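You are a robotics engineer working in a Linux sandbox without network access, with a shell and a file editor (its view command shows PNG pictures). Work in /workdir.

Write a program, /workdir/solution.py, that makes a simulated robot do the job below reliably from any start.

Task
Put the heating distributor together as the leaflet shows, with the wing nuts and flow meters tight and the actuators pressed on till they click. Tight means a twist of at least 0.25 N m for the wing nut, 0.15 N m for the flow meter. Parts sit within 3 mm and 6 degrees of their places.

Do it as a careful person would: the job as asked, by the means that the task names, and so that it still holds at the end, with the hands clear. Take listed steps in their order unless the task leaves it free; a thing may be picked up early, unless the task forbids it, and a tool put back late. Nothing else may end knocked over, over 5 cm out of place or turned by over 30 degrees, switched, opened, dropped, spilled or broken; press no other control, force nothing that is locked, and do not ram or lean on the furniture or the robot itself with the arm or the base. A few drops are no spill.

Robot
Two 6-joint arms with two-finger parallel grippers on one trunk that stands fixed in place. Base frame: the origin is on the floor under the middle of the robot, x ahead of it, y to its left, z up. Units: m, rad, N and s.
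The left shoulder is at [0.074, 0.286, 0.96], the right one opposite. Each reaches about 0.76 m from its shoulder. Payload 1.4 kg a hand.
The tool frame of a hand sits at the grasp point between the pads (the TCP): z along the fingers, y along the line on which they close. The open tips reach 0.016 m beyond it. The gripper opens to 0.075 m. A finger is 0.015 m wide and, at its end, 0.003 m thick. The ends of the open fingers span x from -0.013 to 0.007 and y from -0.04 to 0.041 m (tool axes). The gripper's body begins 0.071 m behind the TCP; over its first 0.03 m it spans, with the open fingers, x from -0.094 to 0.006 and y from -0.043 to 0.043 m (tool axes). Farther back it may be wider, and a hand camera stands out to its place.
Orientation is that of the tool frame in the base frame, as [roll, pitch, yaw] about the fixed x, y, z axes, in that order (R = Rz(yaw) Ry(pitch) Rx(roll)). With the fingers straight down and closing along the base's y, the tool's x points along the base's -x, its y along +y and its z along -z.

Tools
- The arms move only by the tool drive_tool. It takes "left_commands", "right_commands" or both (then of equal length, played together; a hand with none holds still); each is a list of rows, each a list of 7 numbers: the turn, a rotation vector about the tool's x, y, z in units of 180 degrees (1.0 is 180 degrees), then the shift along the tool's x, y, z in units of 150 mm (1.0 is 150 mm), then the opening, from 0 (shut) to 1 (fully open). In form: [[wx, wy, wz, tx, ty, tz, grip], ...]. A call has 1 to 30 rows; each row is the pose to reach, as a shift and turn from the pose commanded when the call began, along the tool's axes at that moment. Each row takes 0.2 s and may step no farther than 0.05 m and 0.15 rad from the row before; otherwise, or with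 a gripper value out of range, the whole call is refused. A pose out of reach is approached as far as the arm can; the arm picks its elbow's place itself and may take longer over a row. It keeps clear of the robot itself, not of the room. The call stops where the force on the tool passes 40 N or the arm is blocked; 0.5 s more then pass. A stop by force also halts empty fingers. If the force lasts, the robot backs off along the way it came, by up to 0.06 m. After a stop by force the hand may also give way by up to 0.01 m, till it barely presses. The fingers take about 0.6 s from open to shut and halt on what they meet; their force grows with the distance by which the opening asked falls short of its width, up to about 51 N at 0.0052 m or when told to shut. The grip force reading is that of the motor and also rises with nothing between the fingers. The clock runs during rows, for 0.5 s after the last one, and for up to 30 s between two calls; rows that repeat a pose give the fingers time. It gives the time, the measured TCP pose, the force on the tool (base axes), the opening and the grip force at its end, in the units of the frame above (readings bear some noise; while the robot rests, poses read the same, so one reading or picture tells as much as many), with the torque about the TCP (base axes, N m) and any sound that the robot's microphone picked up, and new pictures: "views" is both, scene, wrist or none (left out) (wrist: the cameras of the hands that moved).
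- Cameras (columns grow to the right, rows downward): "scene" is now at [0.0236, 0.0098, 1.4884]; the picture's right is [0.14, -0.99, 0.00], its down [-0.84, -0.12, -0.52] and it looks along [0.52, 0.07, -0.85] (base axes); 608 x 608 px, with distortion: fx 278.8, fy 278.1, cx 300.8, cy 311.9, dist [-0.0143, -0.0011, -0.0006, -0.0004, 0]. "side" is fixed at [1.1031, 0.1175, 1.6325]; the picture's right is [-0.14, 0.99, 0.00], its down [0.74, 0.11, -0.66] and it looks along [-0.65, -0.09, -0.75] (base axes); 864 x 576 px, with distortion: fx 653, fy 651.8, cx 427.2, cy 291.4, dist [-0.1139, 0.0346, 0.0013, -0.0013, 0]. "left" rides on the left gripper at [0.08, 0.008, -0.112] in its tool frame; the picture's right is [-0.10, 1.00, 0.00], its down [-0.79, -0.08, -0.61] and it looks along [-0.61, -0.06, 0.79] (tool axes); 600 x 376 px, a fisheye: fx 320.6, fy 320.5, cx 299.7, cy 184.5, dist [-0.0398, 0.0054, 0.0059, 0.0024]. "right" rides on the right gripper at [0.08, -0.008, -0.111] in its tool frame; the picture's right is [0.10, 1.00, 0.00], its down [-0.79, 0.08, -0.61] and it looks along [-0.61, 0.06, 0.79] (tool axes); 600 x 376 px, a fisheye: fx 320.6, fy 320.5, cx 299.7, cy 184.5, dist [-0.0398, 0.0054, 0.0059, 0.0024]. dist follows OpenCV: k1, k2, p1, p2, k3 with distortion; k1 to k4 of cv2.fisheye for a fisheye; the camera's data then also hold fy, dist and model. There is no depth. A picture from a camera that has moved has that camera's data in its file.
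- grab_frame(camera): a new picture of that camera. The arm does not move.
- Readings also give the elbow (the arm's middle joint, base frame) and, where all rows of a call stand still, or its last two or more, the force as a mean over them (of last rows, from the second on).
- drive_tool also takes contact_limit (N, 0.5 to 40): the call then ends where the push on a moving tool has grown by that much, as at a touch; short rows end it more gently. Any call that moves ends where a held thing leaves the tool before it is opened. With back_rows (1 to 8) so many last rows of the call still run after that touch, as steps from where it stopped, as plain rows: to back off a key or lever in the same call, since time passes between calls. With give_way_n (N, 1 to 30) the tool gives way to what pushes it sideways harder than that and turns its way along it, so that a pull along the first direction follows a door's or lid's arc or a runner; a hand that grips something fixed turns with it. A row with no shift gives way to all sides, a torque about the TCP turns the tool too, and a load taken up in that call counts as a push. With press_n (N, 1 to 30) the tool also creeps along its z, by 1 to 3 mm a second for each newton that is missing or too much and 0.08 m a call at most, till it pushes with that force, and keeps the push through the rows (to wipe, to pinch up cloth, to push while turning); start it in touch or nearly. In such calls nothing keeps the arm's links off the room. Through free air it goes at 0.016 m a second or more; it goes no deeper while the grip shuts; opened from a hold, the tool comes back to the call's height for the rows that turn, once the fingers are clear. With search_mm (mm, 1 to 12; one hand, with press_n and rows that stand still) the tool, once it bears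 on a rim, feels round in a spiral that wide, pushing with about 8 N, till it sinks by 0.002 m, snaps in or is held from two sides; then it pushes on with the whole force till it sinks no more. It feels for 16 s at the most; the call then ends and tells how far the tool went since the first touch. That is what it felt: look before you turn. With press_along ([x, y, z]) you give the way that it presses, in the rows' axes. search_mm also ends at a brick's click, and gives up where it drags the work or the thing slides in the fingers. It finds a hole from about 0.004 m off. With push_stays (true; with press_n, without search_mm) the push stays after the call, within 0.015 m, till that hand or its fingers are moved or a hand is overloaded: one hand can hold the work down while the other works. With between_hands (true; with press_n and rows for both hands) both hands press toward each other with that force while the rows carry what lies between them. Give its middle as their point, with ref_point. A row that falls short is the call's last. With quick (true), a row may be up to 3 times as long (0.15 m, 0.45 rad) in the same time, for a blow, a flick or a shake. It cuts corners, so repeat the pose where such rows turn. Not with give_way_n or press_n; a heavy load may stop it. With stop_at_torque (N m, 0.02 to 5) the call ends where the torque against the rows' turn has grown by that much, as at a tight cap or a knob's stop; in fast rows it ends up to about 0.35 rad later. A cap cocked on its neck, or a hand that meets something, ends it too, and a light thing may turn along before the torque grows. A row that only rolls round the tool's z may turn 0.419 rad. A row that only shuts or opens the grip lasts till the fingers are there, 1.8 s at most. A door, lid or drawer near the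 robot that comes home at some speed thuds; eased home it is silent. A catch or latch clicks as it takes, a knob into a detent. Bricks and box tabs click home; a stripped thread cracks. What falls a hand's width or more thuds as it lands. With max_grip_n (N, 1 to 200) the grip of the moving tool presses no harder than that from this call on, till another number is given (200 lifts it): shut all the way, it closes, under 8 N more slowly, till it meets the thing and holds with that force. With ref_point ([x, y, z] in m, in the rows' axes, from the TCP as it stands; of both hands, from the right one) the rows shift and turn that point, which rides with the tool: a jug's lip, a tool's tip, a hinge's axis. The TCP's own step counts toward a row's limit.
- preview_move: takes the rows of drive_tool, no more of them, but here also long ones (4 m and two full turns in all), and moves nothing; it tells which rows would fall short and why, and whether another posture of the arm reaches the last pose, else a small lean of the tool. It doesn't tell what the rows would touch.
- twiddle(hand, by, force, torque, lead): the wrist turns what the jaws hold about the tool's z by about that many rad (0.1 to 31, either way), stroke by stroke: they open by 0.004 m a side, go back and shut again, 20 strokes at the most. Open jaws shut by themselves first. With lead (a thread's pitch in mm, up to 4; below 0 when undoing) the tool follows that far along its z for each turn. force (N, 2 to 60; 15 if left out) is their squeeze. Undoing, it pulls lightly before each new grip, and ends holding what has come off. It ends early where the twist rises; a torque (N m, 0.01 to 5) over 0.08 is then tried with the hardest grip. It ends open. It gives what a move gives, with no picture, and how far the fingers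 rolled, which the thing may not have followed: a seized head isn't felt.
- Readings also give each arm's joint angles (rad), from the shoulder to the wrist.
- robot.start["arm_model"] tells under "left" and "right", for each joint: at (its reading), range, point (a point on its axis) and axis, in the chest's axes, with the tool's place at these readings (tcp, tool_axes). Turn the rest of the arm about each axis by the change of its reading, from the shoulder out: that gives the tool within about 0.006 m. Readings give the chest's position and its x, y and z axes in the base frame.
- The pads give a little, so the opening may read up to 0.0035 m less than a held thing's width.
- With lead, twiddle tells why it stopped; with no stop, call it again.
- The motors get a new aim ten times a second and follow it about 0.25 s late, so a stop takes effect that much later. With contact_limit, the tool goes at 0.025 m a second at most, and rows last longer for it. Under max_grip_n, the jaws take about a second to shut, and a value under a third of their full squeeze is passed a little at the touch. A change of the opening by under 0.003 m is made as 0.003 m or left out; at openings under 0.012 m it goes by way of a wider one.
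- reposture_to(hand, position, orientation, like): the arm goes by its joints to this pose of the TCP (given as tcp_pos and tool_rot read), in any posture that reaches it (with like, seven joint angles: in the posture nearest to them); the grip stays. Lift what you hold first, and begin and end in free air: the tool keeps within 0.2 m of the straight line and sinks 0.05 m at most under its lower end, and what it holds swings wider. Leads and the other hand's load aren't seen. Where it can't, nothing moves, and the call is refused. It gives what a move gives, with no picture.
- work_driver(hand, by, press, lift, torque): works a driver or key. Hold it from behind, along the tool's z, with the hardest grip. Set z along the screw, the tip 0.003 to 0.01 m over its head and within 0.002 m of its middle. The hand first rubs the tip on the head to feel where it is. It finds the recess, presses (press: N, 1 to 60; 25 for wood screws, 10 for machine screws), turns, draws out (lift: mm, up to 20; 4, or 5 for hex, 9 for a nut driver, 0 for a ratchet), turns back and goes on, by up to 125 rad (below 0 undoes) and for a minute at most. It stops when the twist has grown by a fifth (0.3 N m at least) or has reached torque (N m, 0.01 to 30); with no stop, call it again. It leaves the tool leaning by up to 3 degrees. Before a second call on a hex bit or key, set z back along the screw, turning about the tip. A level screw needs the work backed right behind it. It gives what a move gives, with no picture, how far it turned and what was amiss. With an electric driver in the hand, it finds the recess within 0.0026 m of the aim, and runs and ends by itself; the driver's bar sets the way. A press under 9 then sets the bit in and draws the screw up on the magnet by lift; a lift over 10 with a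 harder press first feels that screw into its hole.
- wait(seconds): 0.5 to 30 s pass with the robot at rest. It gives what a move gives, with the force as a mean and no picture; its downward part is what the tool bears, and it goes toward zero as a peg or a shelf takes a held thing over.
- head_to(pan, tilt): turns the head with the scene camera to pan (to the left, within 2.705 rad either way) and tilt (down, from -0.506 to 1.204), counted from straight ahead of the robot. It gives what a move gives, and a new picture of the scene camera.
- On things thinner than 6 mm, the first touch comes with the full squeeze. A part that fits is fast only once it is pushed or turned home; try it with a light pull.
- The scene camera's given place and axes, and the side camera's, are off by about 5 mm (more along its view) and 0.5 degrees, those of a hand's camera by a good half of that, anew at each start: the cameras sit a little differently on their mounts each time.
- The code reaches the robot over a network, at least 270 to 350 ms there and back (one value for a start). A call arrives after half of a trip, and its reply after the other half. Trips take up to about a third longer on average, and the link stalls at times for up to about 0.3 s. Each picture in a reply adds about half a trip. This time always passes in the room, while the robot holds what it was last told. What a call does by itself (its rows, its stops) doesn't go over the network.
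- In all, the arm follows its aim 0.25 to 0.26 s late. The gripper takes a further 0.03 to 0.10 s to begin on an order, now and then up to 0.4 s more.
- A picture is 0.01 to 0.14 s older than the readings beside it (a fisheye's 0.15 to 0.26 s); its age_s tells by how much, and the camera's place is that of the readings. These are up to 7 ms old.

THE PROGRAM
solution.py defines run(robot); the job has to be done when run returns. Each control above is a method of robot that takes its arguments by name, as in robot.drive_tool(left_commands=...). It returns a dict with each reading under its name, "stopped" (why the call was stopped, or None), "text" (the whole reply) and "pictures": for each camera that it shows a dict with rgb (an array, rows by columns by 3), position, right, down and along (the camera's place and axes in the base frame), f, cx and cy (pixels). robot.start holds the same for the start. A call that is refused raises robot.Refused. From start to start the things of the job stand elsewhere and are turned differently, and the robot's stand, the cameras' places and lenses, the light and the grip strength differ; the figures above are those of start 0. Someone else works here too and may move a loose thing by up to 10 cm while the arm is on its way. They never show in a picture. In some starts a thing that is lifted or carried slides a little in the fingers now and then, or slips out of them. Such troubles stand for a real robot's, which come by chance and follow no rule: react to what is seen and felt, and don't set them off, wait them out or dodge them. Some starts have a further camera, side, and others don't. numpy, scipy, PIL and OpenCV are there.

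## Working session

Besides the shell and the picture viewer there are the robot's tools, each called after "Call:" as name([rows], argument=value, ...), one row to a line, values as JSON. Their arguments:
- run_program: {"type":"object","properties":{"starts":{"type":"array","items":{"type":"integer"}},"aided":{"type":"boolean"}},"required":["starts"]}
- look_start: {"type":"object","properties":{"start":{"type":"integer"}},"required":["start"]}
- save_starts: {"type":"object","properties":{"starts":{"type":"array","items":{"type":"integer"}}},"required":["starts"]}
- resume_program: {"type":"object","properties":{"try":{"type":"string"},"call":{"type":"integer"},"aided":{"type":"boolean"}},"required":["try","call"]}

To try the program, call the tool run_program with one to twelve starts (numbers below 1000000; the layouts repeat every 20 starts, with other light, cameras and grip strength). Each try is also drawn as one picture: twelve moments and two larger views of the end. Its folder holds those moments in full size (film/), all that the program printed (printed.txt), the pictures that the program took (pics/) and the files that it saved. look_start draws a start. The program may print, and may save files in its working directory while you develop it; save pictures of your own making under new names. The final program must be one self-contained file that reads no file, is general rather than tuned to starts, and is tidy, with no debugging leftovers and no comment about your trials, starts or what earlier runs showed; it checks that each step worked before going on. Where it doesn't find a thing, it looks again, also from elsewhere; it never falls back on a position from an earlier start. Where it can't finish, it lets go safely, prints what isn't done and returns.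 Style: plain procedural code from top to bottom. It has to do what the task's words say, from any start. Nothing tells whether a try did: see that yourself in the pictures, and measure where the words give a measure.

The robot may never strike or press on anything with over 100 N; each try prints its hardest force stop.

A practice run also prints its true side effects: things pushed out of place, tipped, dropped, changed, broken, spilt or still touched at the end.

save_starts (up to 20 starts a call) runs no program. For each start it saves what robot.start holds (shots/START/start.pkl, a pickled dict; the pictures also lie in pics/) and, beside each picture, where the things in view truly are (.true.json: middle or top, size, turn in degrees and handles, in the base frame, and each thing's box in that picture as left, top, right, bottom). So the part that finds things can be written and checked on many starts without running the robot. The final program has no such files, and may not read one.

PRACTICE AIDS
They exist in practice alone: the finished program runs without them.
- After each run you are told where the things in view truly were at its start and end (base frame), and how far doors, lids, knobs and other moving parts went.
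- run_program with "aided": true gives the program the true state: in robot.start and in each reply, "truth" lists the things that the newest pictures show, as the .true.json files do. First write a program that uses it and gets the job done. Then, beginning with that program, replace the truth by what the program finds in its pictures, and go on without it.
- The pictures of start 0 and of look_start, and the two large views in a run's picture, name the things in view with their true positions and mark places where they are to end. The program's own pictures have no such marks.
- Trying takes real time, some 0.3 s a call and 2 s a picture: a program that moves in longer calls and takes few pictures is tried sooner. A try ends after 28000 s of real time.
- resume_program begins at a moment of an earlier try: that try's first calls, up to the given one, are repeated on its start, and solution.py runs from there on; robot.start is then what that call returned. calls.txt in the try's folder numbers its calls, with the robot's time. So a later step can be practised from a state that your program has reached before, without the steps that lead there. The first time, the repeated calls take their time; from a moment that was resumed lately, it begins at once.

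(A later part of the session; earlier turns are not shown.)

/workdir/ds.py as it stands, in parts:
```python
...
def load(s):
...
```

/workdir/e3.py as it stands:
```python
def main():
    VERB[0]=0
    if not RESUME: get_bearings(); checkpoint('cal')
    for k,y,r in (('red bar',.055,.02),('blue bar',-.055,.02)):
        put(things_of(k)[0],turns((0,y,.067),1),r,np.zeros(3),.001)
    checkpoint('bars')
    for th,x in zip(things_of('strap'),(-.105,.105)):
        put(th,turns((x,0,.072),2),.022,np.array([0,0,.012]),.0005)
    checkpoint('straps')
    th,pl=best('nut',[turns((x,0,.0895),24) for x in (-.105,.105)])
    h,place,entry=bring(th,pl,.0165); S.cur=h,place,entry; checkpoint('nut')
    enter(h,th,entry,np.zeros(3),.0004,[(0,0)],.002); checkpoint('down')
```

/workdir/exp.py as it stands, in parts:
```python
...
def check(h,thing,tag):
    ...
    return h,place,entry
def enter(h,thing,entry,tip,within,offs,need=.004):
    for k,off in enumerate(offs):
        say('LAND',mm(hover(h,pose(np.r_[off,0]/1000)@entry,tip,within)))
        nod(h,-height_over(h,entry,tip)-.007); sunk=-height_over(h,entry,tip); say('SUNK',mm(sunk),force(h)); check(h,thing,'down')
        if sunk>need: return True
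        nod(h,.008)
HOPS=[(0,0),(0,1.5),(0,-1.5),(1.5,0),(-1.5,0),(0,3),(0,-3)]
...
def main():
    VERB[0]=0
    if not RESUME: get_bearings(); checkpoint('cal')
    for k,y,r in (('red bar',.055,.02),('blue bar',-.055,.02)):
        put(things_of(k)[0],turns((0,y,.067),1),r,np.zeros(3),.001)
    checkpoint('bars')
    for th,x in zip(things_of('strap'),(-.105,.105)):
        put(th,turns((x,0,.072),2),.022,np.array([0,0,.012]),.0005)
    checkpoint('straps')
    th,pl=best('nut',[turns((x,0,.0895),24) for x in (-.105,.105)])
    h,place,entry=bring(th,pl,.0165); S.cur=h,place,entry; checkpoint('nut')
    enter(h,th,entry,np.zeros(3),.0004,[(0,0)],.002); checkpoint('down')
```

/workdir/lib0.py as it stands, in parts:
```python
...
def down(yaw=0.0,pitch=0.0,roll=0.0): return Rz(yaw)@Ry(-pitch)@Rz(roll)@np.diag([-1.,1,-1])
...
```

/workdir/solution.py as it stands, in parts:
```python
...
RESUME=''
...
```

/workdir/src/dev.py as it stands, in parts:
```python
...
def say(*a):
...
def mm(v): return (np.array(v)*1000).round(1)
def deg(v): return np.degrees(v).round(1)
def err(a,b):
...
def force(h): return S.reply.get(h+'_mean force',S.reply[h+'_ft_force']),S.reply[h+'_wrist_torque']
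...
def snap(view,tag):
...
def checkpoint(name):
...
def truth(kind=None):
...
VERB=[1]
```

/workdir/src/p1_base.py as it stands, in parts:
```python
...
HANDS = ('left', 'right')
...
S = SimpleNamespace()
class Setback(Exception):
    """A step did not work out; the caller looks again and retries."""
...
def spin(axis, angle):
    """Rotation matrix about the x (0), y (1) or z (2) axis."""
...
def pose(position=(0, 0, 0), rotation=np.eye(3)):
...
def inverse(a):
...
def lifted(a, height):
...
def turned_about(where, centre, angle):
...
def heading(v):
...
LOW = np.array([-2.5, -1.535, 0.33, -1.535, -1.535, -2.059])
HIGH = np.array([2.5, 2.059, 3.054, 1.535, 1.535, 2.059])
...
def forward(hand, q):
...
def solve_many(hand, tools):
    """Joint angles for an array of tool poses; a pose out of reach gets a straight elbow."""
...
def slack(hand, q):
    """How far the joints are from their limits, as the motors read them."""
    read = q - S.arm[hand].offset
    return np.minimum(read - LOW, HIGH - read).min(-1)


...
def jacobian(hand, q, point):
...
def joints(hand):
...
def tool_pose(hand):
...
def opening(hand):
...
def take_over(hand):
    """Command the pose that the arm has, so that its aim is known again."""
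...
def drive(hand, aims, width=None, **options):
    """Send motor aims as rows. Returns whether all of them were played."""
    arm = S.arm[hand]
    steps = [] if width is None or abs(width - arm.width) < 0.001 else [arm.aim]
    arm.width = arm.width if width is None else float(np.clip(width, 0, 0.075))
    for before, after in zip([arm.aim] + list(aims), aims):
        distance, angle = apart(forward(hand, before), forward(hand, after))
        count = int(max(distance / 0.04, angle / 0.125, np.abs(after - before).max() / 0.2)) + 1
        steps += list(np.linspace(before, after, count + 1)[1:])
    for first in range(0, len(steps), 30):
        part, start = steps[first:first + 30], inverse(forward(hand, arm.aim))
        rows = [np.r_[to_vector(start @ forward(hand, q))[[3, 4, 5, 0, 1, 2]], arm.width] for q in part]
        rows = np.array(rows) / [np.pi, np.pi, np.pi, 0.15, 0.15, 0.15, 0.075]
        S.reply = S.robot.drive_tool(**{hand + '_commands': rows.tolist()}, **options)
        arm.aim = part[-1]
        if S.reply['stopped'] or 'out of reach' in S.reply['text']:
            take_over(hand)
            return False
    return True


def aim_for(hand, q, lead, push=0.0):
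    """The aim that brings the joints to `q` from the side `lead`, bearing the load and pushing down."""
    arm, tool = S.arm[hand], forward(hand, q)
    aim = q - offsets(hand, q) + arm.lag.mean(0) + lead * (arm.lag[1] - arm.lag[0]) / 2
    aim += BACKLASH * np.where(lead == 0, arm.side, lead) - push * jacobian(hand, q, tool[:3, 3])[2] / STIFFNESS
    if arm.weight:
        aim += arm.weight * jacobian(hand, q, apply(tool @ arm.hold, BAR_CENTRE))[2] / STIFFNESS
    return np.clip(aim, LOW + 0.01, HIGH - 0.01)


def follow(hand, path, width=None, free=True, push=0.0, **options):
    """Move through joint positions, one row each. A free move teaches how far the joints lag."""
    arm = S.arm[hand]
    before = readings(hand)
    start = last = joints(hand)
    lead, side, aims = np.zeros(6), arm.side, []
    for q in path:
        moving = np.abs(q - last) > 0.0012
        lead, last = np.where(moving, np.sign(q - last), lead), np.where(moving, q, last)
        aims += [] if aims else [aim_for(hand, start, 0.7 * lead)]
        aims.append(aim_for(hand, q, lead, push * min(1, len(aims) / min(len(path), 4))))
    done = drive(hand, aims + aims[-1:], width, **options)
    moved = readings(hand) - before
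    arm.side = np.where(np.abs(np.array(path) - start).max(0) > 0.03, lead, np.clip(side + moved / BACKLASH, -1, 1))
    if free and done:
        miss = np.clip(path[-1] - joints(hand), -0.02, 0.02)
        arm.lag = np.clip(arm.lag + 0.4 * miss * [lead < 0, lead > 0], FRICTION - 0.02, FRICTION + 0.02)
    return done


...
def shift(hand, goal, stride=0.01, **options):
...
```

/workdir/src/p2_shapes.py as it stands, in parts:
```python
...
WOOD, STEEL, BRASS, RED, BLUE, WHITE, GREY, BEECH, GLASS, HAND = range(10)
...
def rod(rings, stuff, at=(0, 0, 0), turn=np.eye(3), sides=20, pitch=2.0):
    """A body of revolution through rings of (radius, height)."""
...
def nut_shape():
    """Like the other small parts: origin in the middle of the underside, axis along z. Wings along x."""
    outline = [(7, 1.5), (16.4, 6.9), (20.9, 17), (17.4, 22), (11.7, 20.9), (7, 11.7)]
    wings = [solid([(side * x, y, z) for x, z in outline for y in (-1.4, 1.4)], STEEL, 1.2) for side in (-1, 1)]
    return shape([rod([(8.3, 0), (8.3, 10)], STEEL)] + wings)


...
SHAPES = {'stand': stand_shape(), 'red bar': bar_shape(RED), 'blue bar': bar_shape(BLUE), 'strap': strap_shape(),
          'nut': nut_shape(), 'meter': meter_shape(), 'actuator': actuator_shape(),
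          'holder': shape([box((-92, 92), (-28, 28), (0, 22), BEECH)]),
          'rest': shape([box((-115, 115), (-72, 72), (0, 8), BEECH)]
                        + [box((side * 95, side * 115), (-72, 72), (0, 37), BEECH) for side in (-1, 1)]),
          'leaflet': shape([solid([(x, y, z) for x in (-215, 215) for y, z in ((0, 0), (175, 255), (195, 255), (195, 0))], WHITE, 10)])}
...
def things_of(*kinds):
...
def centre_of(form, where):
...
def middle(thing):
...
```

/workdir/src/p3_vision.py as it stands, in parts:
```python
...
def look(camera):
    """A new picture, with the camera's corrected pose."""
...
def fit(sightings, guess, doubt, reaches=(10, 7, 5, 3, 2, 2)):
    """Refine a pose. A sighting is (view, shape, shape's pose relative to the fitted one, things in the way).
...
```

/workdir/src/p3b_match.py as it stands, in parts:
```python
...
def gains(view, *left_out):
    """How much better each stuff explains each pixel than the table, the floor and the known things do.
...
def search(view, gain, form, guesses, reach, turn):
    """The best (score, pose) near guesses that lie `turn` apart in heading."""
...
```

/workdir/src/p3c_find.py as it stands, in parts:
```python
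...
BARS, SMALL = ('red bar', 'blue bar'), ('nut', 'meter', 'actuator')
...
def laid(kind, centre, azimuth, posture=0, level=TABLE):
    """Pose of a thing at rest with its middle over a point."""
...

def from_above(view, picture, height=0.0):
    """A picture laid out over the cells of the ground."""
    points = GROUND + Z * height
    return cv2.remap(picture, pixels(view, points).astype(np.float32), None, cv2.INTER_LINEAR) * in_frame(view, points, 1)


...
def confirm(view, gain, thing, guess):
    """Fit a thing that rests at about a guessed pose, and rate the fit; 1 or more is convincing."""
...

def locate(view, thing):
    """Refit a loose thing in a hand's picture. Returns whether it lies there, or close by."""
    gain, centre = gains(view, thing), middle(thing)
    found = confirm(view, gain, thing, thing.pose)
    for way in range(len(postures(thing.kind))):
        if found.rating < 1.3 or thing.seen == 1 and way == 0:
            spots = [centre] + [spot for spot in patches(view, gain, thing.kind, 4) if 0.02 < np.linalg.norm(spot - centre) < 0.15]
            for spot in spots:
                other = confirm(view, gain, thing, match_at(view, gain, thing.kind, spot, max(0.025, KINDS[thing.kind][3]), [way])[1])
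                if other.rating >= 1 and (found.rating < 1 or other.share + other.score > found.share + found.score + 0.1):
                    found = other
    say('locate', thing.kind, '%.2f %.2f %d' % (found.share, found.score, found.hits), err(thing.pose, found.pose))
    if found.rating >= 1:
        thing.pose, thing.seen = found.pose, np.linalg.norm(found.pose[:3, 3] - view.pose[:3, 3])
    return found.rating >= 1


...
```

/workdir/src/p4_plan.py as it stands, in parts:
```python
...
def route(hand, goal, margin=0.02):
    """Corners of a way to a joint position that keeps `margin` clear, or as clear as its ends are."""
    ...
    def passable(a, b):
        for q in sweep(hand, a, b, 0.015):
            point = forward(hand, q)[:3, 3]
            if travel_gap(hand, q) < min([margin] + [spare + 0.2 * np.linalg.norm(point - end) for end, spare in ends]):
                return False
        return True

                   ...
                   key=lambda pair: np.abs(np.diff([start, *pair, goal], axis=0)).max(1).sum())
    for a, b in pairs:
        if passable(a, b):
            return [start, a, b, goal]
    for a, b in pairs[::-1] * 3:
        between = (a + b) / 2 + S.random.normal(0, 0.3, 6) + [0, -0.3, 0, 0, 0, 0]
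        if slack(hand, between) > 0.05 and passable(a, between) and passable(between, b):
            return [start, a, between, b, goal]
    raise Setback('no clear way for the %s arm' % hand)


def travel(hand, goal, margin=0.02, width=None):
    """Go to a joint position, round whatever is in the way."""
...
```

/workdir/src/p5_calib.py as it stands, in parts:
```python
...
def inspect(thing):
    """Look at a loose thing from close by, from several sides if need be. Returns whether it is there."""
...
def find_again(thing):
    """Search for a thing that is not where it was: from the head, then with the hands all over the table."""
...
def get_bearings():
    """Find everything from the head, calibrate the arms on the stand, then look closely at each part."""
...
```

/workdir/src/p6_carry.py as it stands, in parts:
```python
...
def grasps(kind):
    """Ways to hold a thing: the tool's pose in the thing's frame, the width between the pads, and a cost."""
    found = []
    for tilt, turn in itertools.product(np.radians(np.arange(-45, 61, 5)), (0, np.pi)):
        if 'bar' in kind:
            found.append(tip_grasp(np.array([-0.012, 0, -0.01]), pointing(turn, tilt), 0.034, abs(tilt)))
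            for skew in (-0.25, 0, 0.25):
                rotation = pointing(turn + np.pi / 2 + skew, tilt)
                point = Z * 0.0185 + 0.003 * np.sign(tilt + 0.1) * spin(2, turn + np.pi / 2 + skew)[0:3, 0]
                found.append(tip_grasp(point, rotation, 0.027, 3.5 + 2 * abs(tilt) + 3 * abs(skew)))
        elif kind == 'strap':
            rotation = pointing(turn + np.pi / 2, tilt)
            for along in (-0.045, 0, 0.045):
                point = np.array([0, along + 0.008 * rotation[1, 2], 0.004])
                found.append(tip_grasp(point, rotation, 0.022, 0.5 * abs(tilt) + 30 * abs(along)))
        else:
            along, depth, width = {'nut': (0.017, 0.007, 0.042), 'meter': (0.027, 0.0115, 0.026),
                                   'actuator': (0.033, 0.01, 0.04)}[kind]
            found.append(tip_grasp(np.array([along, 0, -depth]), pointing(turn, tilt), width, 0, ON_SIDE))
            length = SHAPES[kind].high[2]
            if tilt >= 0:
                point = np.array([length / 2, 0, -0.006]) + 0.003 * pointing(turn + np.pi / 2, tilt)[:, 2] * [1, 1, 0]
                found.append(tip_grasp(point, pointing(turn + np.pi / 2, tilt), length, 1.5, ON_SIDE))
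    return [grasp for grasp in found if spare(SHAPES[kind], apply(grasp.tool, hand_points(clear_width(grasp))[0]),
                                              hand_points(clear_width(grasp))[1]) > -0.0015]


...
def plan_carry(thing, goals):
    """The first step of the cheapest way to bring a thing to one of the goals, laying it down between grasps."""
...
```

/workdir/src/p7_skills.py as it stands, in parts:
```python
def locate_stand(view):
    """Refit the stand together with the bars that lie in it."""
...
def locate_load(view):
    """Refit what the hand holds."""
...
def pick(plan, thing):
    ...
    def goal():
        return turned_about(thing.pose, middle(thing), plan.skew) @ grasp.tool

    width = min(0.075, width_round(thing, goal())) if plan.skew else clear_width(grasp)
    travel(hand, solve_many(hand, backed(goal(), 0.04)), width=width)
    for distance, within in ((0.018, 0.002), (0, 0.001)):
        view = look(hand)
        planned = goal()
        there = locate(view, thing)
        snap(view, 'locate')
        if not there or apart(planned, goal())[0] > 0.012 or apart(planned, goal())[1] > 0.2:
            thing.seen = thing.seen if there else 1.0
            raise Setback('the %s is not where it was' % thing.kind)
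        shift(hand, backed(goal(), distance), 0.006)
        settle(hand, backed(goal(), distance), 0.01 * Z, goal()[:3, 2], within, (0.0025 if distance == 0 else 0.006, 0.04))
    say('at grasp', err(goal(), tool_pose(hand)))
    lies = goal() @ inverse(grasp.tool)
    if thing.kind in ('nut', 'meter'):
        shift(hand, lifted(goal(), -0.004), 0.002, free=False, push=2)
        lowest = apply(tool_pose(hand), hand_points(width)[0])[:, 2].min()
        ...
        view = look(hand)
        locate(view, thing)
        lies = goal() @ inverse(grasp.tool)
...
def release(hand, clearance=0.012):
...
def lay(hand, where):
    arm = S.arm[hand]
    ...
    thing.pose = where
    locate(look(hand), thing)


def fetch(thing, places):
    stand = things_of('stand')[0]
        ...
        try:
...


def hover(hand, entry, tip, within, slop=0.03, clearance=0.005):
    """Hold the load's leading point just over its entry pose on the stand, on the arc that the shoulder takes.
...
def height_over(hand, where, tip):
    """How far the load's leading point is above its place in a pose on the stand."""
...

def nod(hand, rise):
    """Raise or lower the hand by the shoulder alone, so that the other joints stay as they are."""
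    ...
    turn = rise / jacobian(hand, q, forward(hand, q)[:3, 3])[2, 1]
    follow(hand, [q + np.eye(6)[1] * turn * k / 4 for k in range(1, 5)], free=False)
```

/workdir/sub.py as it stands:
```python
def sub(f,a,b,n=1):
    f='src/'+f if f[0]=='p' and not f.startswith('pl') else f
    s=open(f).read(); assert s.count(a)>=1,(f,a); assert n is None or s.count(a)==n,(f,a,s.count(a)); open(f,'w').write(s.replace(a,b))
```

View /workdir/v/a.png

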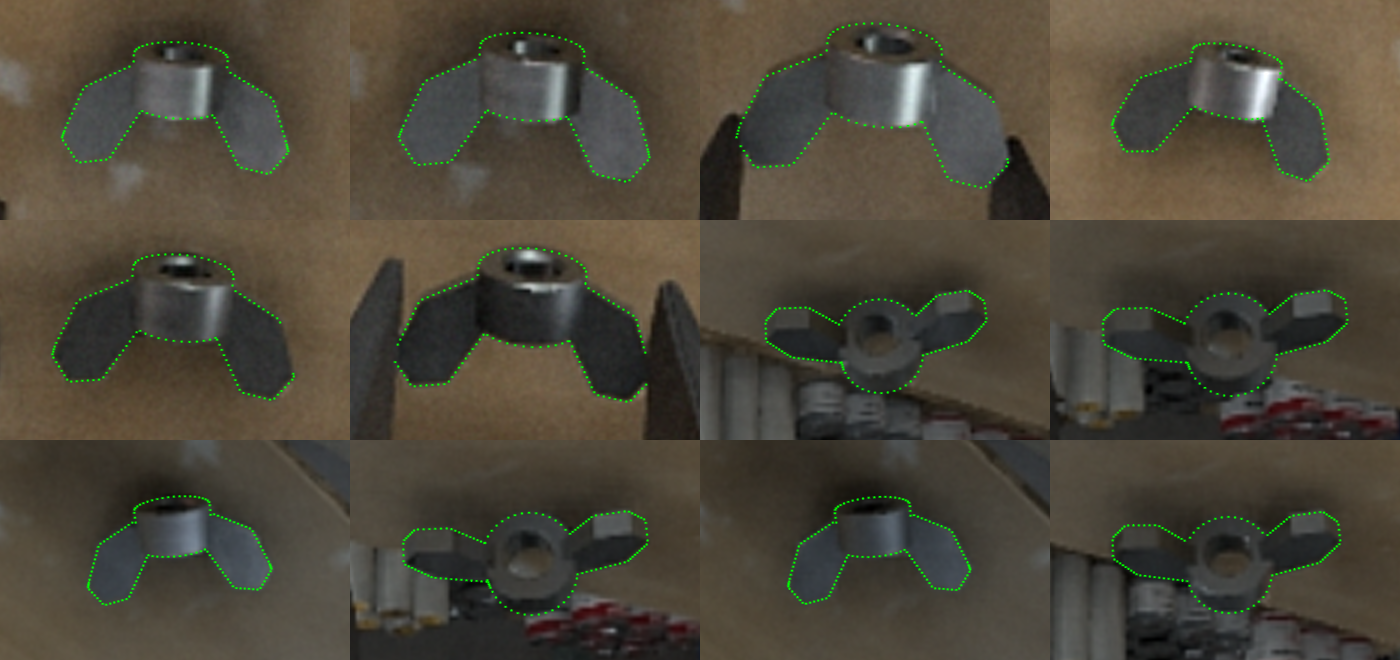

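```bash
cd /workdir; python3 - <<'E'
from sub import sub
sub('p2_shapes.py',"[(7, 1.5), (16.4, 6.9), (20.9, 17), (17.4, 22), (11.7, 20.9), (7, 11.7)]","[(7, 2.3), (17.3, 7.8), (20.7, 16.5), (17.7, 21.2), (12, 20.2), (6, 9.5)]")
sub('p2_shapes.py',"for y in (-1.4, 1.4)]","for y in (-2.1, 2.1)]")
sub('p2_shapes.py',"rod([(8.3, 0), (8.3, 10)], STEEL)","rod([(8.2, 0), (8.2, 9.2)], STEEL, pitch=1.5)")
sub('p6_carry.py',"'nut': (0.017, 0.007, 0.042)","'nut': (0.016, 0.007, 0.041)")
sub('p1_base.py','''    """How far the joints are from their limits, as the motors read them."""
    read = q - S.arm[hand].offset
    return np.minimum(read - LOW, HIGH - read).min(-1)''','''    """How far the joints are from their limits, as the motors read them; 0.01 m of spare reach counts as 0.1 rad."""
    read = q - S.arm[hand].offset
    return np.minimum(np.minimum(read - LOW, HIGH - read).min(-1), 0.64 * (read[..., 2] - 0.24) ** 2)''')
sub('p3c_find.py','''def locate(view, thing):
    """Refit a loose thing in a hand's picture. Returns whether it lies there, or close by."""
''','''def track(view, thing):
    """Refit a thing in a close picture. Returns whether it still lies about where it was."""
    gain = gains(view, thing)
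    found = confirm(view, gain, thing, thing.pose)
    if found.rating < 1.2:
        guesses = [turned_about(thing.pose, middle(thing), turn) for turn in (-0.15, 0, 0.15)]
        other = confirm(view, gain, thing, search(view, gain, thing.shape, guesses, 0.01, 0.15)[1])
        found = other if other.rating > found.rating + 0.15 else found
    say('track', thing.kind, '%.2f %.2f %d' % (found.share, found.score, found.hits), err(thing.pose, found.pose))
    if found.rating >= 0.7:
        thing.pose = found.pose
    return found.rating >= 0.7


def locate(view, thing):
    """Find a loose thing in a hand's picture. Returns whether it lies there, or close by."""
''')
sub('p7_skills.py',"there = locate(view, thing)","there = track(view, thing)")
sub('p7_skills.py',"        locate(view, thing)\n        lies","        track(view, thing)\n        lies")
sub('p7_skills.py',"    locate(look(hand), thing)","    thing.seen = thing.seen if track(look(hand), thing) else 1.0")
s=open('e2.py').read()
s=s.replace("""        if sunk>need: return True
""","""        if -.0005<sunk<=need:
            nod(h,-.005); sunk=-height_over(h,entry,tip); say('SUNK2',mm(sunk),force(h))
        if sunk>need: return True
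""")
open('e2.py','w').write(s)
E
sed -i 's/\[(0,0)\],.002); checkpoint/[(0,0)],.02); checkpoint/' e3.py; cat e2.py e3.py > exp.py; python3 build.py exp.py
cat > rl.sh <<'E'
#!/bin/sh
# rl.sh RUN [from-call]: condensed log
cut -c1-${3:-190} /workdir/runs/$1*/log.txt | sed 's/deg \[.*//; s/np.float64//g' | awk -v n=${2:-0} '{c=substr($1,2)+0; if(c>=n || substr($1,1,1)!="[") print}' | grep -v -e '] load' -e '] stand' -e '] hover' -e '] rim' -e '] LAND' -e 'at grasp'
E
chmod +x rl.sh
```

```text
(no output)
```

Call:
run_program(starts=[13], aided=true)

```text
start 13: the program ran to its end; ended at 283 s after 130 calls; force stops 0; side effects: hm flow is still touched; picture: runs/031_start13/film.png
truly, at the start (base frame, m): distributor stand middle [0.513, 0.208, 0.793], turned -86.0 degrees; red flow bar middle [0.561, 0.444, 0.788], turned -10.0 degrees; blue return bar middle [0.575, 0.531, 0.788], turned -10.0 degrees; clamp strap middle [0.361, 0.302, 0.747], turned 8.0 degrees; clamp strap middle [0.371, 0.128, 0.747], turned -6.0 degrees; wing nut middle [0.346, -0.008, 0.748], turned 133.0 degrees; wing nut middle [0.288, -0.12, 0.748], turned 139.0 degrees; flow meter middle [0.602, -0.189, 0.753], turned -52.0 degrees; valve actuator middle [0.471, -0.303, 0.76], turned 84.0 degrees; flow meter middle [0.277, 0.101, 0.753], turned 142.0 degrees; valve actuator middle [0.569, 0.002, 0.76], turned 1.0 degrees; flow meter middle [0.572, -0.261, 0.753], turned 148.0 degrees; valve actuator middle [0.466, 0.021, 0.76], turned -3.0 degrees; thumb screw middle [0.35, -0.395, 0.762], turned -90.0 degrees; thumb screw middle [0.35, -0.437, 0.762], turned -90.0 degrees; thumb screw middle [0.35, -0.479, 0.762], turned -90.0 degrees
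truly, at the end (base frame, m): distributor stand middle [0.513, 0.208, 0.793], turned -86.0 degrees; red flow bar middle [0.567, 0.228, 0.825], turned -86.0 degrees; blue return bar middle [0.575, 0.531, 0.788], turned -10.0 degrees; clamp strap middle [0.361, 0.302, 0.747], turned 8.0 degrees; clamp strap middle [0.371, 0.128, 0.747], turned -6.0 degrees; wing nut middle [0.346, -0.008, 0.748], turned 133.0 degrees; wing nut middle [0.288, -0.12, 0.748], turned 139.0 degrees; flow meter middle [0.602, -0.189, 0.753], turned -52.0 degrees; valve actuator middle [0.471, -0.303, 0.76], turned 84.0 degrees; flow meter middle [0.277, 0.101, 0.753], turned 142.0 degrees; valve actuator middle [0.569, 0.002, 0.76], turned 1.0 degrees; flow meter middle [0.572, -0.261, 0.753], turned 148.0 degrees; valve actuator middle [0.466, 0.021, 0.76], turned -3.0 degrees; distributor leaflet middle [0.749, 0.121, 0.873], turned -86.0 degrees; bar rest middle [0.585, 0.485, 0.76], turned -10.0 degrees; thumb screw middle [0.35, -0.521, 0.762], turned -90.0 degrees
Traceback (most recent call last):
  File "solution.py", line 1585, in run
    main()
    ~~~~^^
  File "solution.py", line 1633, in main
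    put(things_of(k)[0],turns((0,y,.067),1),r,np.zeros(3),.001)
    ~~~^^^^^^^^^^^^^^^^^^^^^^^^^^^^^^^^^^^^^^^^^^^^^^^^^^^^^^^^
  File "solution.py", line 1618, in put
    assert enter(h,thing,entry,tip,within,offs)
           ~~~~~^^^^^^^^^^^^^^^^^^^^^^^^^^^^^^^
AssertionError
```

```bash
cd /workdir; ./rl.sh 031 58
```

```text
[59 t177] track red bar 0.82 0.31 192 [0.1 0.4 0.1] mm [ 0.6  0.1 -0.3] deg
[61 t180] track red bar 0.73 0.23 145 [-0.2 -0.4  0.2] mm [-0.2  0.1  0.2] deg
[63 t184] closed 0.0339 52.1 ([-0.6, -0.2, -0.2], [-0.08, -0.04, 0.04])
[78 t209] SUNK -2.2 ([-1.3, -0.5, -4.3], [0.05, 0.05, -0.01])
[79 t209] down [-0.2 55.8 89.7] ([0.568, 0.229, 0.826], -86.0, 1) ([0.513, 0.208, 0.793], -86.0, 0)
[84 t217] SUNK -2.8 ([0.1, 0.0, -3.8], [0.04, 0.02, -0.02])
[85 t217] down [ 0.  57.9 90. ] ([0.57, 0.229, 0.827], -86.0, 0) ([0.513, 0.208, 0.793], -86.0, 0)
[95 t232] SUNK 2.7 ([-6.0, 0.0, -4.1], [0.04, 0.01, -0.02])
[96 t232] down [ 0.6 53.4 84.8] ([0.565, 0.228, 0.821], -86.0, 1) ([0.513, 0.208, 0.793], -86.0, 0)
[97 t235] SUNK2 2.9 ([-5.6, 0.9, -4.6], [0.06, 0.07, -0.08])
[103 t244] SUNK 3.7 ([-6.4, 0.3, -5.1], [0.08, 0.04, -0.08])
[104 t244] down [ 1.7 54.8 84. ] ([0.566, 0.227, 0.821], -86.0, 1) ([0.513, 0.208, 0.793], -86.0, 0)
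[105 t246] SUNK2 3.6 ([-5.9, 0.2, -4.1], [0.08, 0.08, -0.06])
[112 t256] SUNK 3.4 ([-8.6, -0.6, -4.3], [0.04, 0.03, -0.1])
[113 t256] down [-2.3 54.1 84. ] ([0.566, 0.231, 0.821], -86.0, 1) ([0.513, 0.208, 0.793], -86.0, 0)
[114 t259] SUNK2 3.5 ([0.1, 1.0, -3.0], [0.02, 0.05, -0.04])
[119 t266] SUNK -0.1 ([-3.0, 0.9, -3.3], [-0.1, -0.03, 0.0])
[120 t266] down [ 0.1 58.6 87.5] ([0.57, 0.229, 0.824], -86.0, 1) ([0.513, 0.208, 0.793], -86.0, 0)
[121 t269] SUNK2 -0.4 ([-8.8, 0.1, -3.7], [-0.1, -0.07, -0.04])
[127 t278] SUNK 1.6 ([-3.7, 0.6, -3.8], [0.02, 0.07, -0.01])
[128 t278] down [ 0.  52.7 85.7] ([0.564, 0.229, 0.822], -86.0, 1) ([0.513, 0.208, 0.793], -86.0, 0)
[129 t281] SUNK2 2.7 ([-9.0, -1.2, -5.7], [0.03, 0.05, 0.07])
[130 t283] Traceback (most recent call last):
  File "solution.py", line 1585, in run
    main()
    ~~~~^^
  File "solution.py", line 1633, in main
    put(things_of(k)[0],turns((0,y,.067),1),r,np.zeros(3),.001)
    ~~~^^^^^^^^^^^^^^^^^^^^^^^^^^^^^^^^^^^^^^^^^^^^^^^^^^^^^^^^
  File "solution.py", line 1618, in put
    assert enter(h,thing,entry,tip,within,offs)
           ~~~~~^^^^^^^^^^^^^^^^^^^^^^^^^^^^^^^
AssertionError
```

```bash
cd /workdir; grep -e hover -e LAND runs/031*/log.txt | cut -c1-75 | head -30; python3 sv.py 031 2 1.25 c79 c104
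```

```text
[67 t193] hover [  0.4   4.4 -12.1] mm [ 0.3 -0.1  0.5] deg ([0.568, 0.224,
[72 t200] hover [-1.3 -1.7 -3.2] mm [ 0.   0.3 -0.2] deg ([0.569, 0.23, 0.8
[77 t207] hover [ 0.  -0.2  0.1] mm [ 0.4  0.1 -0.1] deg ([0.568, 0.229, 0.
[77 t207] LAND [0.  0.2 0. ]
[81 t212] hover [ 1.4 -0.2 -0.9] mm [ 0.4  0.1 -0.1] deg ([0.568, 0.229, 0.
[83 t214] hover [-0.8 -0.1 -1.2] mm [ 0.4  0.7 -0.1] deg ([0.57, 0.229, 0.8
[83 t214] LAND [0.5 0.1 0. ]
[87 t220] hover [-4.9 -0.3 -5.5] mm [ 0.5  1.3 -0.1] deg ([0.571, 0.229, 0.
[90 t224] hover [-1.9 -0.7 -2.7] mm [ 0.   0.5 -0.1] deg ([0.568, 0.229, 0.
[94 t230] LAND [ 0.7 -0.3  0. ]
[99 t237] hover [ 1.3 -1.   3.4] mm [-0.1 -0.1  0.2] deg ([0.567, 0.228, 0.
[102 t241] hover [-0.7  0.1 -1.6] mm [ 0.2  0.2 -0.1] deg ([0.569, 0.227, 0
[102 t241] LAND [ 0.3 -0.1  0. ]
[107 t248] hover [0.2 3.2 3.6] mm [ 0.1 -0.3 -0.1] deg ([0.568, 0.227, 0.82
[111 t254] hover [ 0.4 -0.7  0.8] mm [-0.1 -0.3  0. ] deg ([0.568, 0.231, 0
[111 t254] LAND [-0.2  0.7  0. ]
[116 t261] hover [ 3.9 -1.6  4.4] mm [-0.  -0.5 -0.1] deg ([0.567, 0.231, 0
[118 t264] hover [ 0.1 -0.3 -0.2] mm [-0.  -0.  -0.1] deg ([0.571, 0.229, 0
[118 t264] LAND [-0.1  0.3  0. ]
[123 t271] hover [-6.8 -0.2 -1.2] mm [0.1 0.1 0. ] deg ([0.572, 0.229, 0.82
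[126 t275] hover [-0.5 -0.2 -2. ] mm [-0.1  0.1 -0. ] deg ([0.566, 0.229, 0
[126 t275] LAND [-0.1  0.2  0. ]
49 2
```

View /workdir/v/a.png

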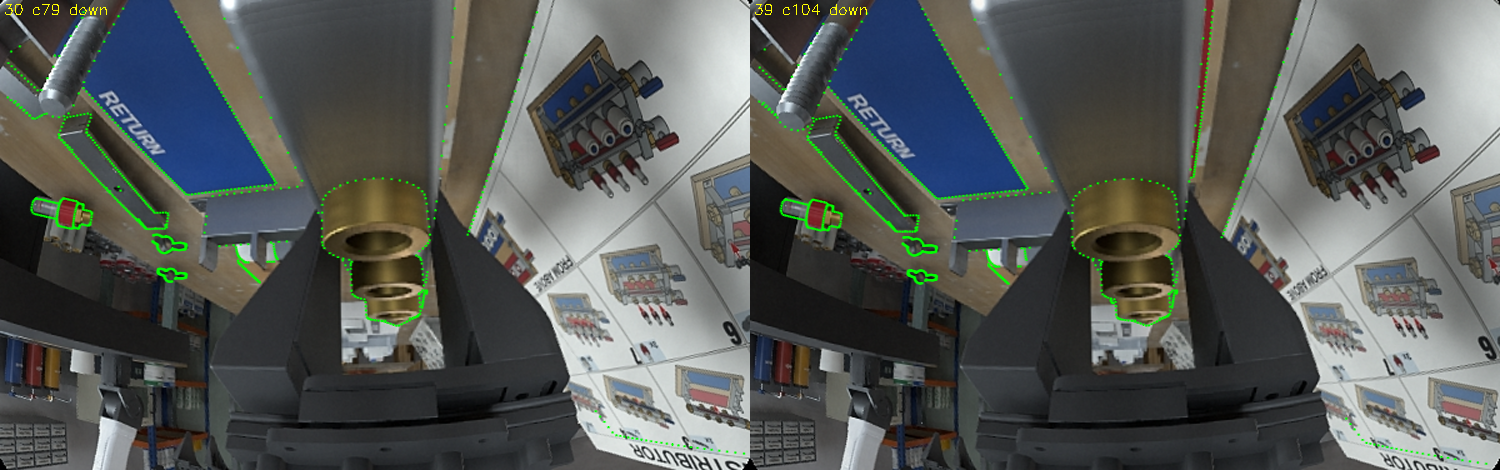

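```bash
cd /workdir; python3 - <<'E'
from sub import sub
sub('p7_skills.py',"def nod(hand, rise):","def nod(hand, rise, push=0.0):")
sub('p7_skills.py',"for k in range(1, 5)], free=False)","for k in range(1, 5)], free=False, push=push)")
sub('p1_base.py',"moving = np.abs(q - last) > 0.0012","moving = np.abs(q - last) > 0.0011")
s=open('e2.py').read()
a=s.index("        nod(h,-height_over(h,entry,tip)-.007)"); b=s.index("        if sunk>need: return True")
s=s[:a]+"""        nod(h,-height_over(h,entry,tip)-.004); s0=-height_over(h,entry,tip)
        nod(h,-.003,4); sunk=-height_over(h,entry,tip); say('SUNK',mm([s0,sunk]),force(h)); check(h,thing,'down')
"""+s[b:]
open('e2.py','w').write(s)
E
sed -i 's/nod(h,.008)/nod(h,.005+max(0,sunk))/; s/need=.004/need=.006/' e2.py; cat e2.py e3.py > exp.py; python3 build.py exp.py 031 cal
```

```text
runs/031_start13/ck_cal.pkl call 57
```

Call:
resume_program(try="031_start13", call=57, aided=true)

```text
start 13: the program ran to its end; ended at 299 s after 79 calls; force stops 0; side effects: none; picture: runs/032_start13/film.png
truly, at the start (base frame, m): distributor stand middle [0.513, 0.208, 0.793], turned -86.0 degrees; red flow bar middle [0.561, 0.444, 0.788], turned -10.0 degrees; blue return bar middle [0.575, 0.531, 0.788], turned -10.0 degrees; clamp strap middle [0.361, 0.302, 0.747], turned 8.0 degrees; clamp strap middle [0.371, 0.128, 0.747], turned -6.0 degrees; wing nut middle [0.346, -0.008, 0.748], turned 133.0 degrees; wing nut middle [0.288, -0.12, 0.748], turned 139.0 degrees; flow meter middle [0.602, -0.189, 0.753], turned -52.0 degrees; valve actuator middle [0.471, -0.303, 0.76], turned 84.0 degrees; flow meter middle [0.277, 0.101, 0.753], turned 142.0 degrees; valve actuator middle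 [0.569, 0.002, 0.76], turned 1.0 degrees; flow meter middle [0.572, -0.261, 0.753], turned 148.0 degrees; valve actuator middle [0.466, 0.021, 0.76], turned -3.0 degrees; thumb screw middle [0.35, -0.395, 0.762], turned -90.0 degrees; thumb screw middle [0.35, -0.437, 0.762], turned -90.0 degrees; thumb screw middle [0.35, -0.479, 0.762], turned -90.0 degrees
truly, at the end (base frame, m): distributor stand middle [0.513, 0.208, 0.793], turned -86.0 degrees; red flow bar middle [0.567, 0.228, 0.804], turned -86.0 degrees; blue return bar middle [0.575, 0.529, 0.788], turned -10.0 degrees; clamp strap middle [0.361, 0.302, 0.747], turned 8.0 degrees; clamp strap middle [0.371, 0.128, 0.747], turned -6.0 degrees; wing nut middle [0.346, -0.008, 0.748], turned 133.0 degrees; wing nut middle [0.288, -0.12, 0.748], turned 139.0 degrees; flow meter middle [0.602, -0.189, 0.753], turned -52.0 degrees; valve actuator middle [0.471, -0.303, 0.76], turned 84.0 degrees; flow meter middle [0.277, 0.101, 0.753], turned 142.0 degrees; valve actuator middle [0.569, 0.002, 0.76], turned 1.0 degrees; flow meter middle [0.572, -0.261, 0.753], turned 148.0 degrees; valve actuator middle [0.466, 0.021, 0.76], turned -3.0 degrees; bar rest middle [0.584, 0.484, 0.76], turned -10.0 degrees; thumb screw middle [0.35, -0.521, 0.762], turned -90.0 degrees; thumb screw middle [0.35, -0.479, 0.762], turned -90.0 degrees
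ros(3),.001)
    ~~~^^^^^^^^^^^^^^^^^^^^^^^^^^^^^^^^^^^^^^^^^^^^^^^^^^^^^^^^
  File "solution.py", line 1616, in put
    h,place,entry=bring(thing,places,rise)
                  ~~~~~^^^^^^^^^^^^^^^^^^^
  File "solution.py", line 1605, in bring
    travel(h,solve_many(h,lifted(things_of('stand')[0].pose@entry,.018)@inverse(S.arm[h].hold)))
    ~~~~~~^^^^^^^^^^^^^^^^^^^^^^^^^^^^^^^^^^^^^^^^^^^^^^^^^^^^^^^^^^^^^^^^^^^^^^^^^^^^^^^^^^^^^^
  File "solution.py", line 1061, in travel
    raise Setback('the %s arm was stopped on its way' % hand)
<run_path>.Setback: the left arm was stopped on its way
```

```bash
cd /workdir; ./rl.sh 032 58
```

```text
[59 t175] track red bar 0.80 0.32 188 [ 0.2  0.2 -0.5] mm [ 0.5  0.  -0.2] deg
[61 t178] track red bar 0.72 0.24 145 [-0.1 -0.1  0.7] mm [-0.1  0.2  0.2] deg
[63 t182] closed 0.0339 51.6 ([3.6, 1.9, 0.5], [-0.1, 0.26, 0.0])
[79 t210] SUNK [-6.1  0.2] ([1.9, 0.5, -2.5], [-0.09, 0.04, 0.01])
[80 t210] down [ 0.4 54.7 86.9] ([0.566, 0.228, 0.823], -86.0, 1) ([0.513, 0.208, 0.793], -86.0, 0)
[86 t220] SUNK [-3.8  2.7] ([-0.1, -0.7, -4.1], [-0.03, -0.03, 0.01])
[87 t220] down [-0.1 56.6 84.7] ([0.568, 0.229, 0.821], -86.0, 1) ([0.513, 0.208, 0.793], -86.0, 0)
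[104 t244] SUNK [-3.9  0.9] ([-2.2, -0.3, -3.3], [-0.01, 0.06, -0.03])
[105 t244] down [ 0.2 54.1 86.6] ([0.566, 0.228, 0.823], -86.0, 1) ([0.513, 0.208, 0.793], -86.0, 0)
[120 t268] SUNK [3.6 9.8] ([1.3, 0.6, -2.9], [-0.08, 0.06, -0.04])
[121 t268] down [ 1.5 54.9 77.7] ([0.567, 0.227, 0.814], -86.0, 1) ([0.513, 0.208, 0.793], -86.0, 0)
[122 t270] LEFT 1.1 ([2.6, 0.6, -2.3], [-0.1, -0.04, 0.01])
[126 t276] placed ([0.567, 0.228, 0.804], -86.0, 0)
[126 t276] plan blue bar left 1 0 0.034 34.8 [0.4599 0.2056 0.8069]
[128 t284] track blue bar 0.64 0.27 126 [ 1.2  0.6 -0.2] mm [ 0.2 -0.1 -0.3] deg
[130 t288] track blue bar 0.68 0.22 101 [ 0.6 -0.6 -0.7] mm [-0.3 -0.1  0. ] deg
[132 t292] closed 0.0339 52.3 ([-1.4, -1.1, -0.9], [0.09, -0.19, 0.05])
[135 t295]    >> drive_tool {} stopped in row 5 (left hand): the held thing left the tool; the commanded pose is now the measured one | left joints allow a turn about the tool's z of: [1.396
[136 t299] Traceback (most recent call last):
  File "solution.py", line 1585, in run
    main()
    ~~~~^^
  File "solution.py", line 1632, in main
    put(things_of(k)[0],turns((0,y,.067),1),r,np.zeros(3),.001)
    ~~~^^^^^^^^^^^^^^^^^^^^^^^^^^^^^^^^^^^^^^^^^^^^^^^^^^^^^^^^
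  File "solution.py", line 1616, in put
    h,place,entry=bring(thing,places,rise)
                  ~~~~~^^^^^^^^^^^^^^^^^^^
  File "solution.py", line 1605, in bring
    travel(h,solve_many(h,lifted(things_of('stand')[0].pose@entry,.018)@inverse(S.arm[h].hold)))
    ~~~~~~^^^^^^^^^^^^^^^^^^^^^^^^^^^^^^^^^^^^^^^^^^^^^^^^^^^^^^^^^^^^^^^^^^^^^^^^^^^^^^^^^^^^^^
  File "solution.py", line 1061, in travel
    raise Setback('the %s arm was stopped on its way' % hand)
<run_path>.Setback: the left arm was stopped on its way
```

```bash
cd /workdir
python3 - <<'E'
from sub import sub
f='p1_base.py'
sub(f,'''def aim_for(hand, q, lead, push=0.0):
    """The aim that brings the joints to `q` from the side `lead`, bearing the load and pushing down."""''','''def aim_for(hand, q, lead, push=0.0):
    """The aim that brings the joints to `q` from the side `lead`, bearing the load and pushing down (per joint, in N)."""''')
sub(f,'''        if S.reply['stopped'] or 'out of reach' in S.reply['text']:
            take_over(hand)
            return False
    return True
''','''        done = not S.reply['stopped'] and 'out of reach' not in S.reply['text']
        slipped = 'left the tool' in (S.reply['stopped'] or '')
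        if not done:
            take_over(hand)
        if arm.load and not arm.width and (slipped or opening(hand) < 0.003):
            lost, arm.load, arm.weight = arm.load, None, 0
            lost.pose, lost.seen = fallen(lost.kind, tool_pose(hand) @ arm.hold), 1.0
            raise Setback('the %s slipped from the fingers' % lost.kind)
        if not done:
            return False
    return True
''')
f='p3c_find.py'
sub(f,'''def from_above(''','''def fallen(kind, where):
    """A guess at where a thing lies that fell from a pose."""
    return laid(kind, centre_of(SHAPES[kind], where), heading(where[:3, 2 if kind in SMALL else 0]))


def from_above(''')
f='p4_plan.py'
sub(f,"[spare + 0.2 * np.linalg.norm(point - end)","[spare + 8 * margin * np.linalg.norm(point - end)")
sub(f,"""    raise Setback('no clear way for the %s arm' % hand)""","""    if margin > 0.005:
        return route(hand, goal, margin / 2)
    raise Setback('no clear way for the %s arm' % hand)""")
s=open('src/p7_skills.py').read()
a=s.index('def fetch'); b=s.index('def hover'); s=s[:a]+s[b:]
a=s.index('def nod'); s=s[:a]+'''def nod(hand, rise, push=0.0):
    """Raise or lower the hand by the shoulder alone, so that the other joints stay as they are."""
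    q, shoulder = joints(hand), np.eye(6)[1]
    turn = rise / jacobian(hand, q, forward(hand, q)[:3, 3])[2, 1]
    follow(hand, [q + shoulder * turn * k / 4 for k in range(1, 5)], free=False, push=push * shoulder)


def lower(hand, depth, force):
    """Nod down by `depth`, leaning on whatever is in the way with up to `force`. Returns whether the hand got there."""
    goal = tool_pose(hand)[2, 3] - depth
    for push in np.arange(0, force + 0.1, 2):
        nod(hand, goal - tool_pose(hand)[2, 3], push)
        say('  lower', push, mm(tool_pose(hand)[2, 3] - goal), S.reply[hand + '_ft_force'])
        if tool_pose(hand)[2, 3] < goal + 0.002:
            return True
    return False


'''
open('src/p7_skills.py','w').write(s)
E
cat > src/p9_job.py <<'E'
# ---------------------------------------------------------------- the job

# For each kind, in the leaflet's order: its seats on the stand, how far above them it enters, its leading point,
# and into how many equal turns its symmetry is split.
SEATS = {'red bar': ([(0, 0.055, 0.067)], 0.02, 0, 1), 'blue bar': ([(0, -0.055, 0.067)], 0.02, 0, 1),
         'strap': ([(x, 0, 0.0735) for x in (-0.105, 0.105)], 0.0205, 0.012, 2),
         'nut': ([(x, 0, 0.0895) for x in (-0.105, 0.105)], 0.0165, 0, 24),
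         'meter': ([(x, 0.055, 0.084) for x in (-0.05, 0, 0.05)], 0.011, 0, 24),
         'actuator': ([(x, -0.055, 0.084) for x in (-0.05, 0, 0.05)], 0.011, 0, 24)}
HOPS = np.array([(0, 0, 0), (0, 1.5, 0), (0, -1.5, 0), (1.5, 0, 0), (-1.5, 0, 0), (0, 3, 0), (0, -3, 0)]) / 1000


def open_seats(kind):
    """For each seat not yet taken, the poses that a part may have in it."""
    seats, _, _, count = SEATS[kind]
    taken = [thing.place[:3, 3] for thing in things_of(kind) if thing.place is not None]
    return [[pose(seat, spin(2, 2 * np.pi * k / count)) for k in range(count)]
            for seat in seats if all(np.linalg.norm(other[:2] - seat[:2]) > 0.02 for other in taken)]


def fetch(kind):
    """Take up the part of a kind that is easiest to fit. Gives the hand and the seat."""
    stand, loose = things_of('stand')[0], [thing for thing in things_of(kind) if thing.place is None]
    for _ in range(4):
        for thing in loose:
            if thing.seen == 1 and not inspect(thing):
                find_again(thing)
        goals = [stand.pose @ lifted(seat, SEATS[kind][1] * (kind in SMALL)) for seats in open_seats(kind) for seat in seats]
        plans = [(plan_carry(thing, goals), thing) for thing in loose]
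        plan, thing = min(plans, key=lambda pair: pair[0].cost if pair[0] else np.inf)
        if plan is None:
            raise Setback('there is no way to take the ' + kind)
        say('plan', kind, plan.hand, plan.steps, plan.skew, plan.grasp.width, deg(np.arccos(-(plan.goal @ plan.grasp.tool)[2, 2])), 'cam', (plan.goal @ plan.grasp.tool)[2, 0] > 0, plan.goal[:3, 3], round(plan.cost, 1))
        pick(plan, thing)
        if plan.steps == 1:
            return plan.hand, lifted(inverse(stand.pose) @ plan.goal, -SEATS[kind][1] * (kind in SMALL))
        lay(plan.hand, plan.goal)
        loose = [thing]
    raise Setback('the %s does not come to hand' % kind)


def enter(hand, seat):
    """Bring the load over its seat and feel it in."""
    thing, stand = S.arm[hand].load, things_of('stand')[0]
    entry, tip = lifted(seat, SEATS[thing.kind][1]), Z * SEATS[thing.kind][2]
    travel(hand, solve_many(hand, lifted(stand.pose @ entry, 0.018) @ inverse(S.arm[hand].hold)))
    for hop in HOPS:
        hover(hand, pose(hop) @ entry, tip, 0.001 if thing.kind in BARS else 0.0005)
        inside = lower(hand, height_over(hand, entry, tip) + 0.008, 8 if thing.kind in BARS else 2)
        check(hand, thing, 'down')
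        if inside:
            return
        nod(hand, 0.005 - height_over(hand, entry, tip))
    raise Setback('the %s does not go into its seat' % thing.kind)


def set_down(hand, seat):
    thing, tip = S.arm[hand].load, Z * SEATS[S.arm[hand].load.kind][2]
    shift(hand, lifted(tool_pose(hand), -height_over(hand, seat, tip) - 0.002), 0.004, free=False)
    lower(hand, height_over(hand, seat, tip) + 0.002, 6 if thing.kind in BARS else 0)
    release(hand)
    thing.place = seat
    view = look(hand)
    locate_stand(view)
    snap(view, 'placed')
    say('placed', near(thing))


def recover():
    """After a setback: put down what is still held, and take the hands out of the way."""
    for hand in HANDS:
        arm = S.arm[hand]
        if arm.load is None and arm.width < 0.003:
            shift(hand, lifted(tool_pose(hand), 0.03))


def fit_part(kind):
    for _ in range(6):
        try:
            hand, seat = fetch(kind)
            if kind in SMALL:
                return experiment(hand, seat)
            enter(hand, seat)
            set_down(hand, seat)
            return
        except Setback as trouble:
            say('SETBACK', trouble)
            if any(arm.load for arm in S.arm.values()):
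                raise
            recover()
    raise Setback('the %s could not be fitted' % kind)


E
cat >> src/dev.py <<'E'
def near(thing):
    t=min(truth(thing.kind),key=lambda t:np.linalg.norm(np.array(t[1])-middle(thing)),default=None)
    return t and t[1:]
def check(h,thing,tag):
    view=look(h); locate_load(view); locate_stand(view); snap(view,tag); say(tag,mm((inverse(things_of('stand')[0].pose)@thing.pose)[:3,3]),'tilt',deg(thing.pose[:2,2]),near(thing),truth('stand') and truth('stand')[0][1:3])
VERB[0]=0
E
cat > exp.py <<'E'
def experiment(h,seat):
    th=S.arm[h].load; st=things_of('stand')[0]; entry=lifted(seat,SEATS[th.kind][1]); tip=np.zeros(3)
    travel(h, solve_many(h, lifted(st.pose @ entry, 0.018) @ inverse(S.arm[h].hold)))
    S.cur=h,seat; checkpoint('over')
    say('LAND',mm(hover(h,entry,tip,.0004))); lower(h,height_over(h,entry,tip)+.006,2); check(h,th,'down'); checkpoint('down')
def main():
    if not RESUME: get_bearings(); checkpoint('cal')
    for kind in ('red bar','blue bar','strap'):
        while open_seats(kind): fit_part(kind)
        checkpoint(kind.split()[0])
    fit_part('nut')
E
python3 build.py exp.py 031 cal
```

```text
runs/031_start13/ck_cal.pkl call 57
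```

Call:
resume_program(try="031_start13", call=57, aided=true)

```text
start 13: the program ran to its end; ended at 636 s after 251 calls; force stops 0; side effects: none; picture: runs/033_start13/film.png
truly, at the start (base frame, m): distributor stand middle [0.513, 0.208, 0.793], turned -86.0 degrees; red flow bar middle [0.561, 0.444, 0.788], turned -10.0 degrees; blue return bar middle [0.575, 0.531, 0.788], turned -10.0 degrees; clamp strap middle [0.361, 0.302, 0.747], turned 8.0 degrees; clamp strap middle [0.371, 0.128, 0.747], turned -6.0 degrees; wing nut middle [0.346, -0.008, 0.748], turned 133.0 degrees; wing nut middle [0.288, -0.12, 0.748], turned 139.0 degrees; flow meter middle [0.602, -0.189, 0.753], turned -52.0 degrees; valve actuator middle [0.471, -0.303, 0.76], turned 84.0 degrees; flow meter middle [0.277, 0.101, 0.753], turned 142.0 degrees; valve actuator middle [0.569, 0.002, 0.76], turned 1.0 degrees; flow meter middle [0.572, -0.261, 0.753], turned 148.0 degrees; valve actuator middle [0.466, 0.021, 0.76], turned -3.0 degrees; thumb screw middle [0.35, -0.395, 0.762], turned -90.0 degrees; thumb screw middle [0.35, -0.437, 0.762], turned -90.0 degrees; thumb screw middle [0.35, -0.479, 0.762], turned -90.0 degrees
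truly, at the end (base frame, m): distributor stand middle [0.513, 0.208, 0.793], turned -86.0 degrees; red flow bar middle [0.567, 0.229, 0.804], turned -86.0 degrees; blue return bar middle [0.457, 0.222, 0.804], turned -86.0 degrees; clamp strap middle [0.521, 0.104, 0.822], turned 94.0 degrees; clamp strap middle [0.507, 0.313, 0.822], turned 94.0 degrees; wing nut middle [0.334, -0.018, 0.748], turned 97.0 degrees; wing nut middle [0.299, -0.133, 0.748], turned 148.0 degrees; flow meter middle [0.602, -0.189, 0.753], turned -52.0 degrees; valve actuator middle [0.471, -0.303, 0.76], turned 84.0 degrees; flow meter middle [0.277, 0.101, 0.753], turned 142.0 degrees; valve actuator middle [0.569, 0.002, 0.76], turned 1.0 degrees; flow meter middle [0.572, -0.261, 0.753], turned 148.0 degrees; valve actuator middle [0.466, 0.021, 0.76], turned -3.0 degrees; meter holder middle [0.445, -0.13, 0.751], turned -90.0 degrees; thumb screw middle [0.35, -0.395, 0.762], turned -90.0 degrees; thumb screw middle [0.35, -0.437, 0.762], turned -90.0 degrees
Traceback (most recent call last):
  File "solution.py", line 1688, in run
    main()
    ~~~~^^
  File "solution.py", line 1716, in main
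    fit_part('nut')
    ~~~~~~~~^^^^^^^
  File "solution.py", line 1623, in fit_part
    raise Setback('the %s could not be fitted' % kind)
<run_path>.Setback: the nut could not be fitted
```

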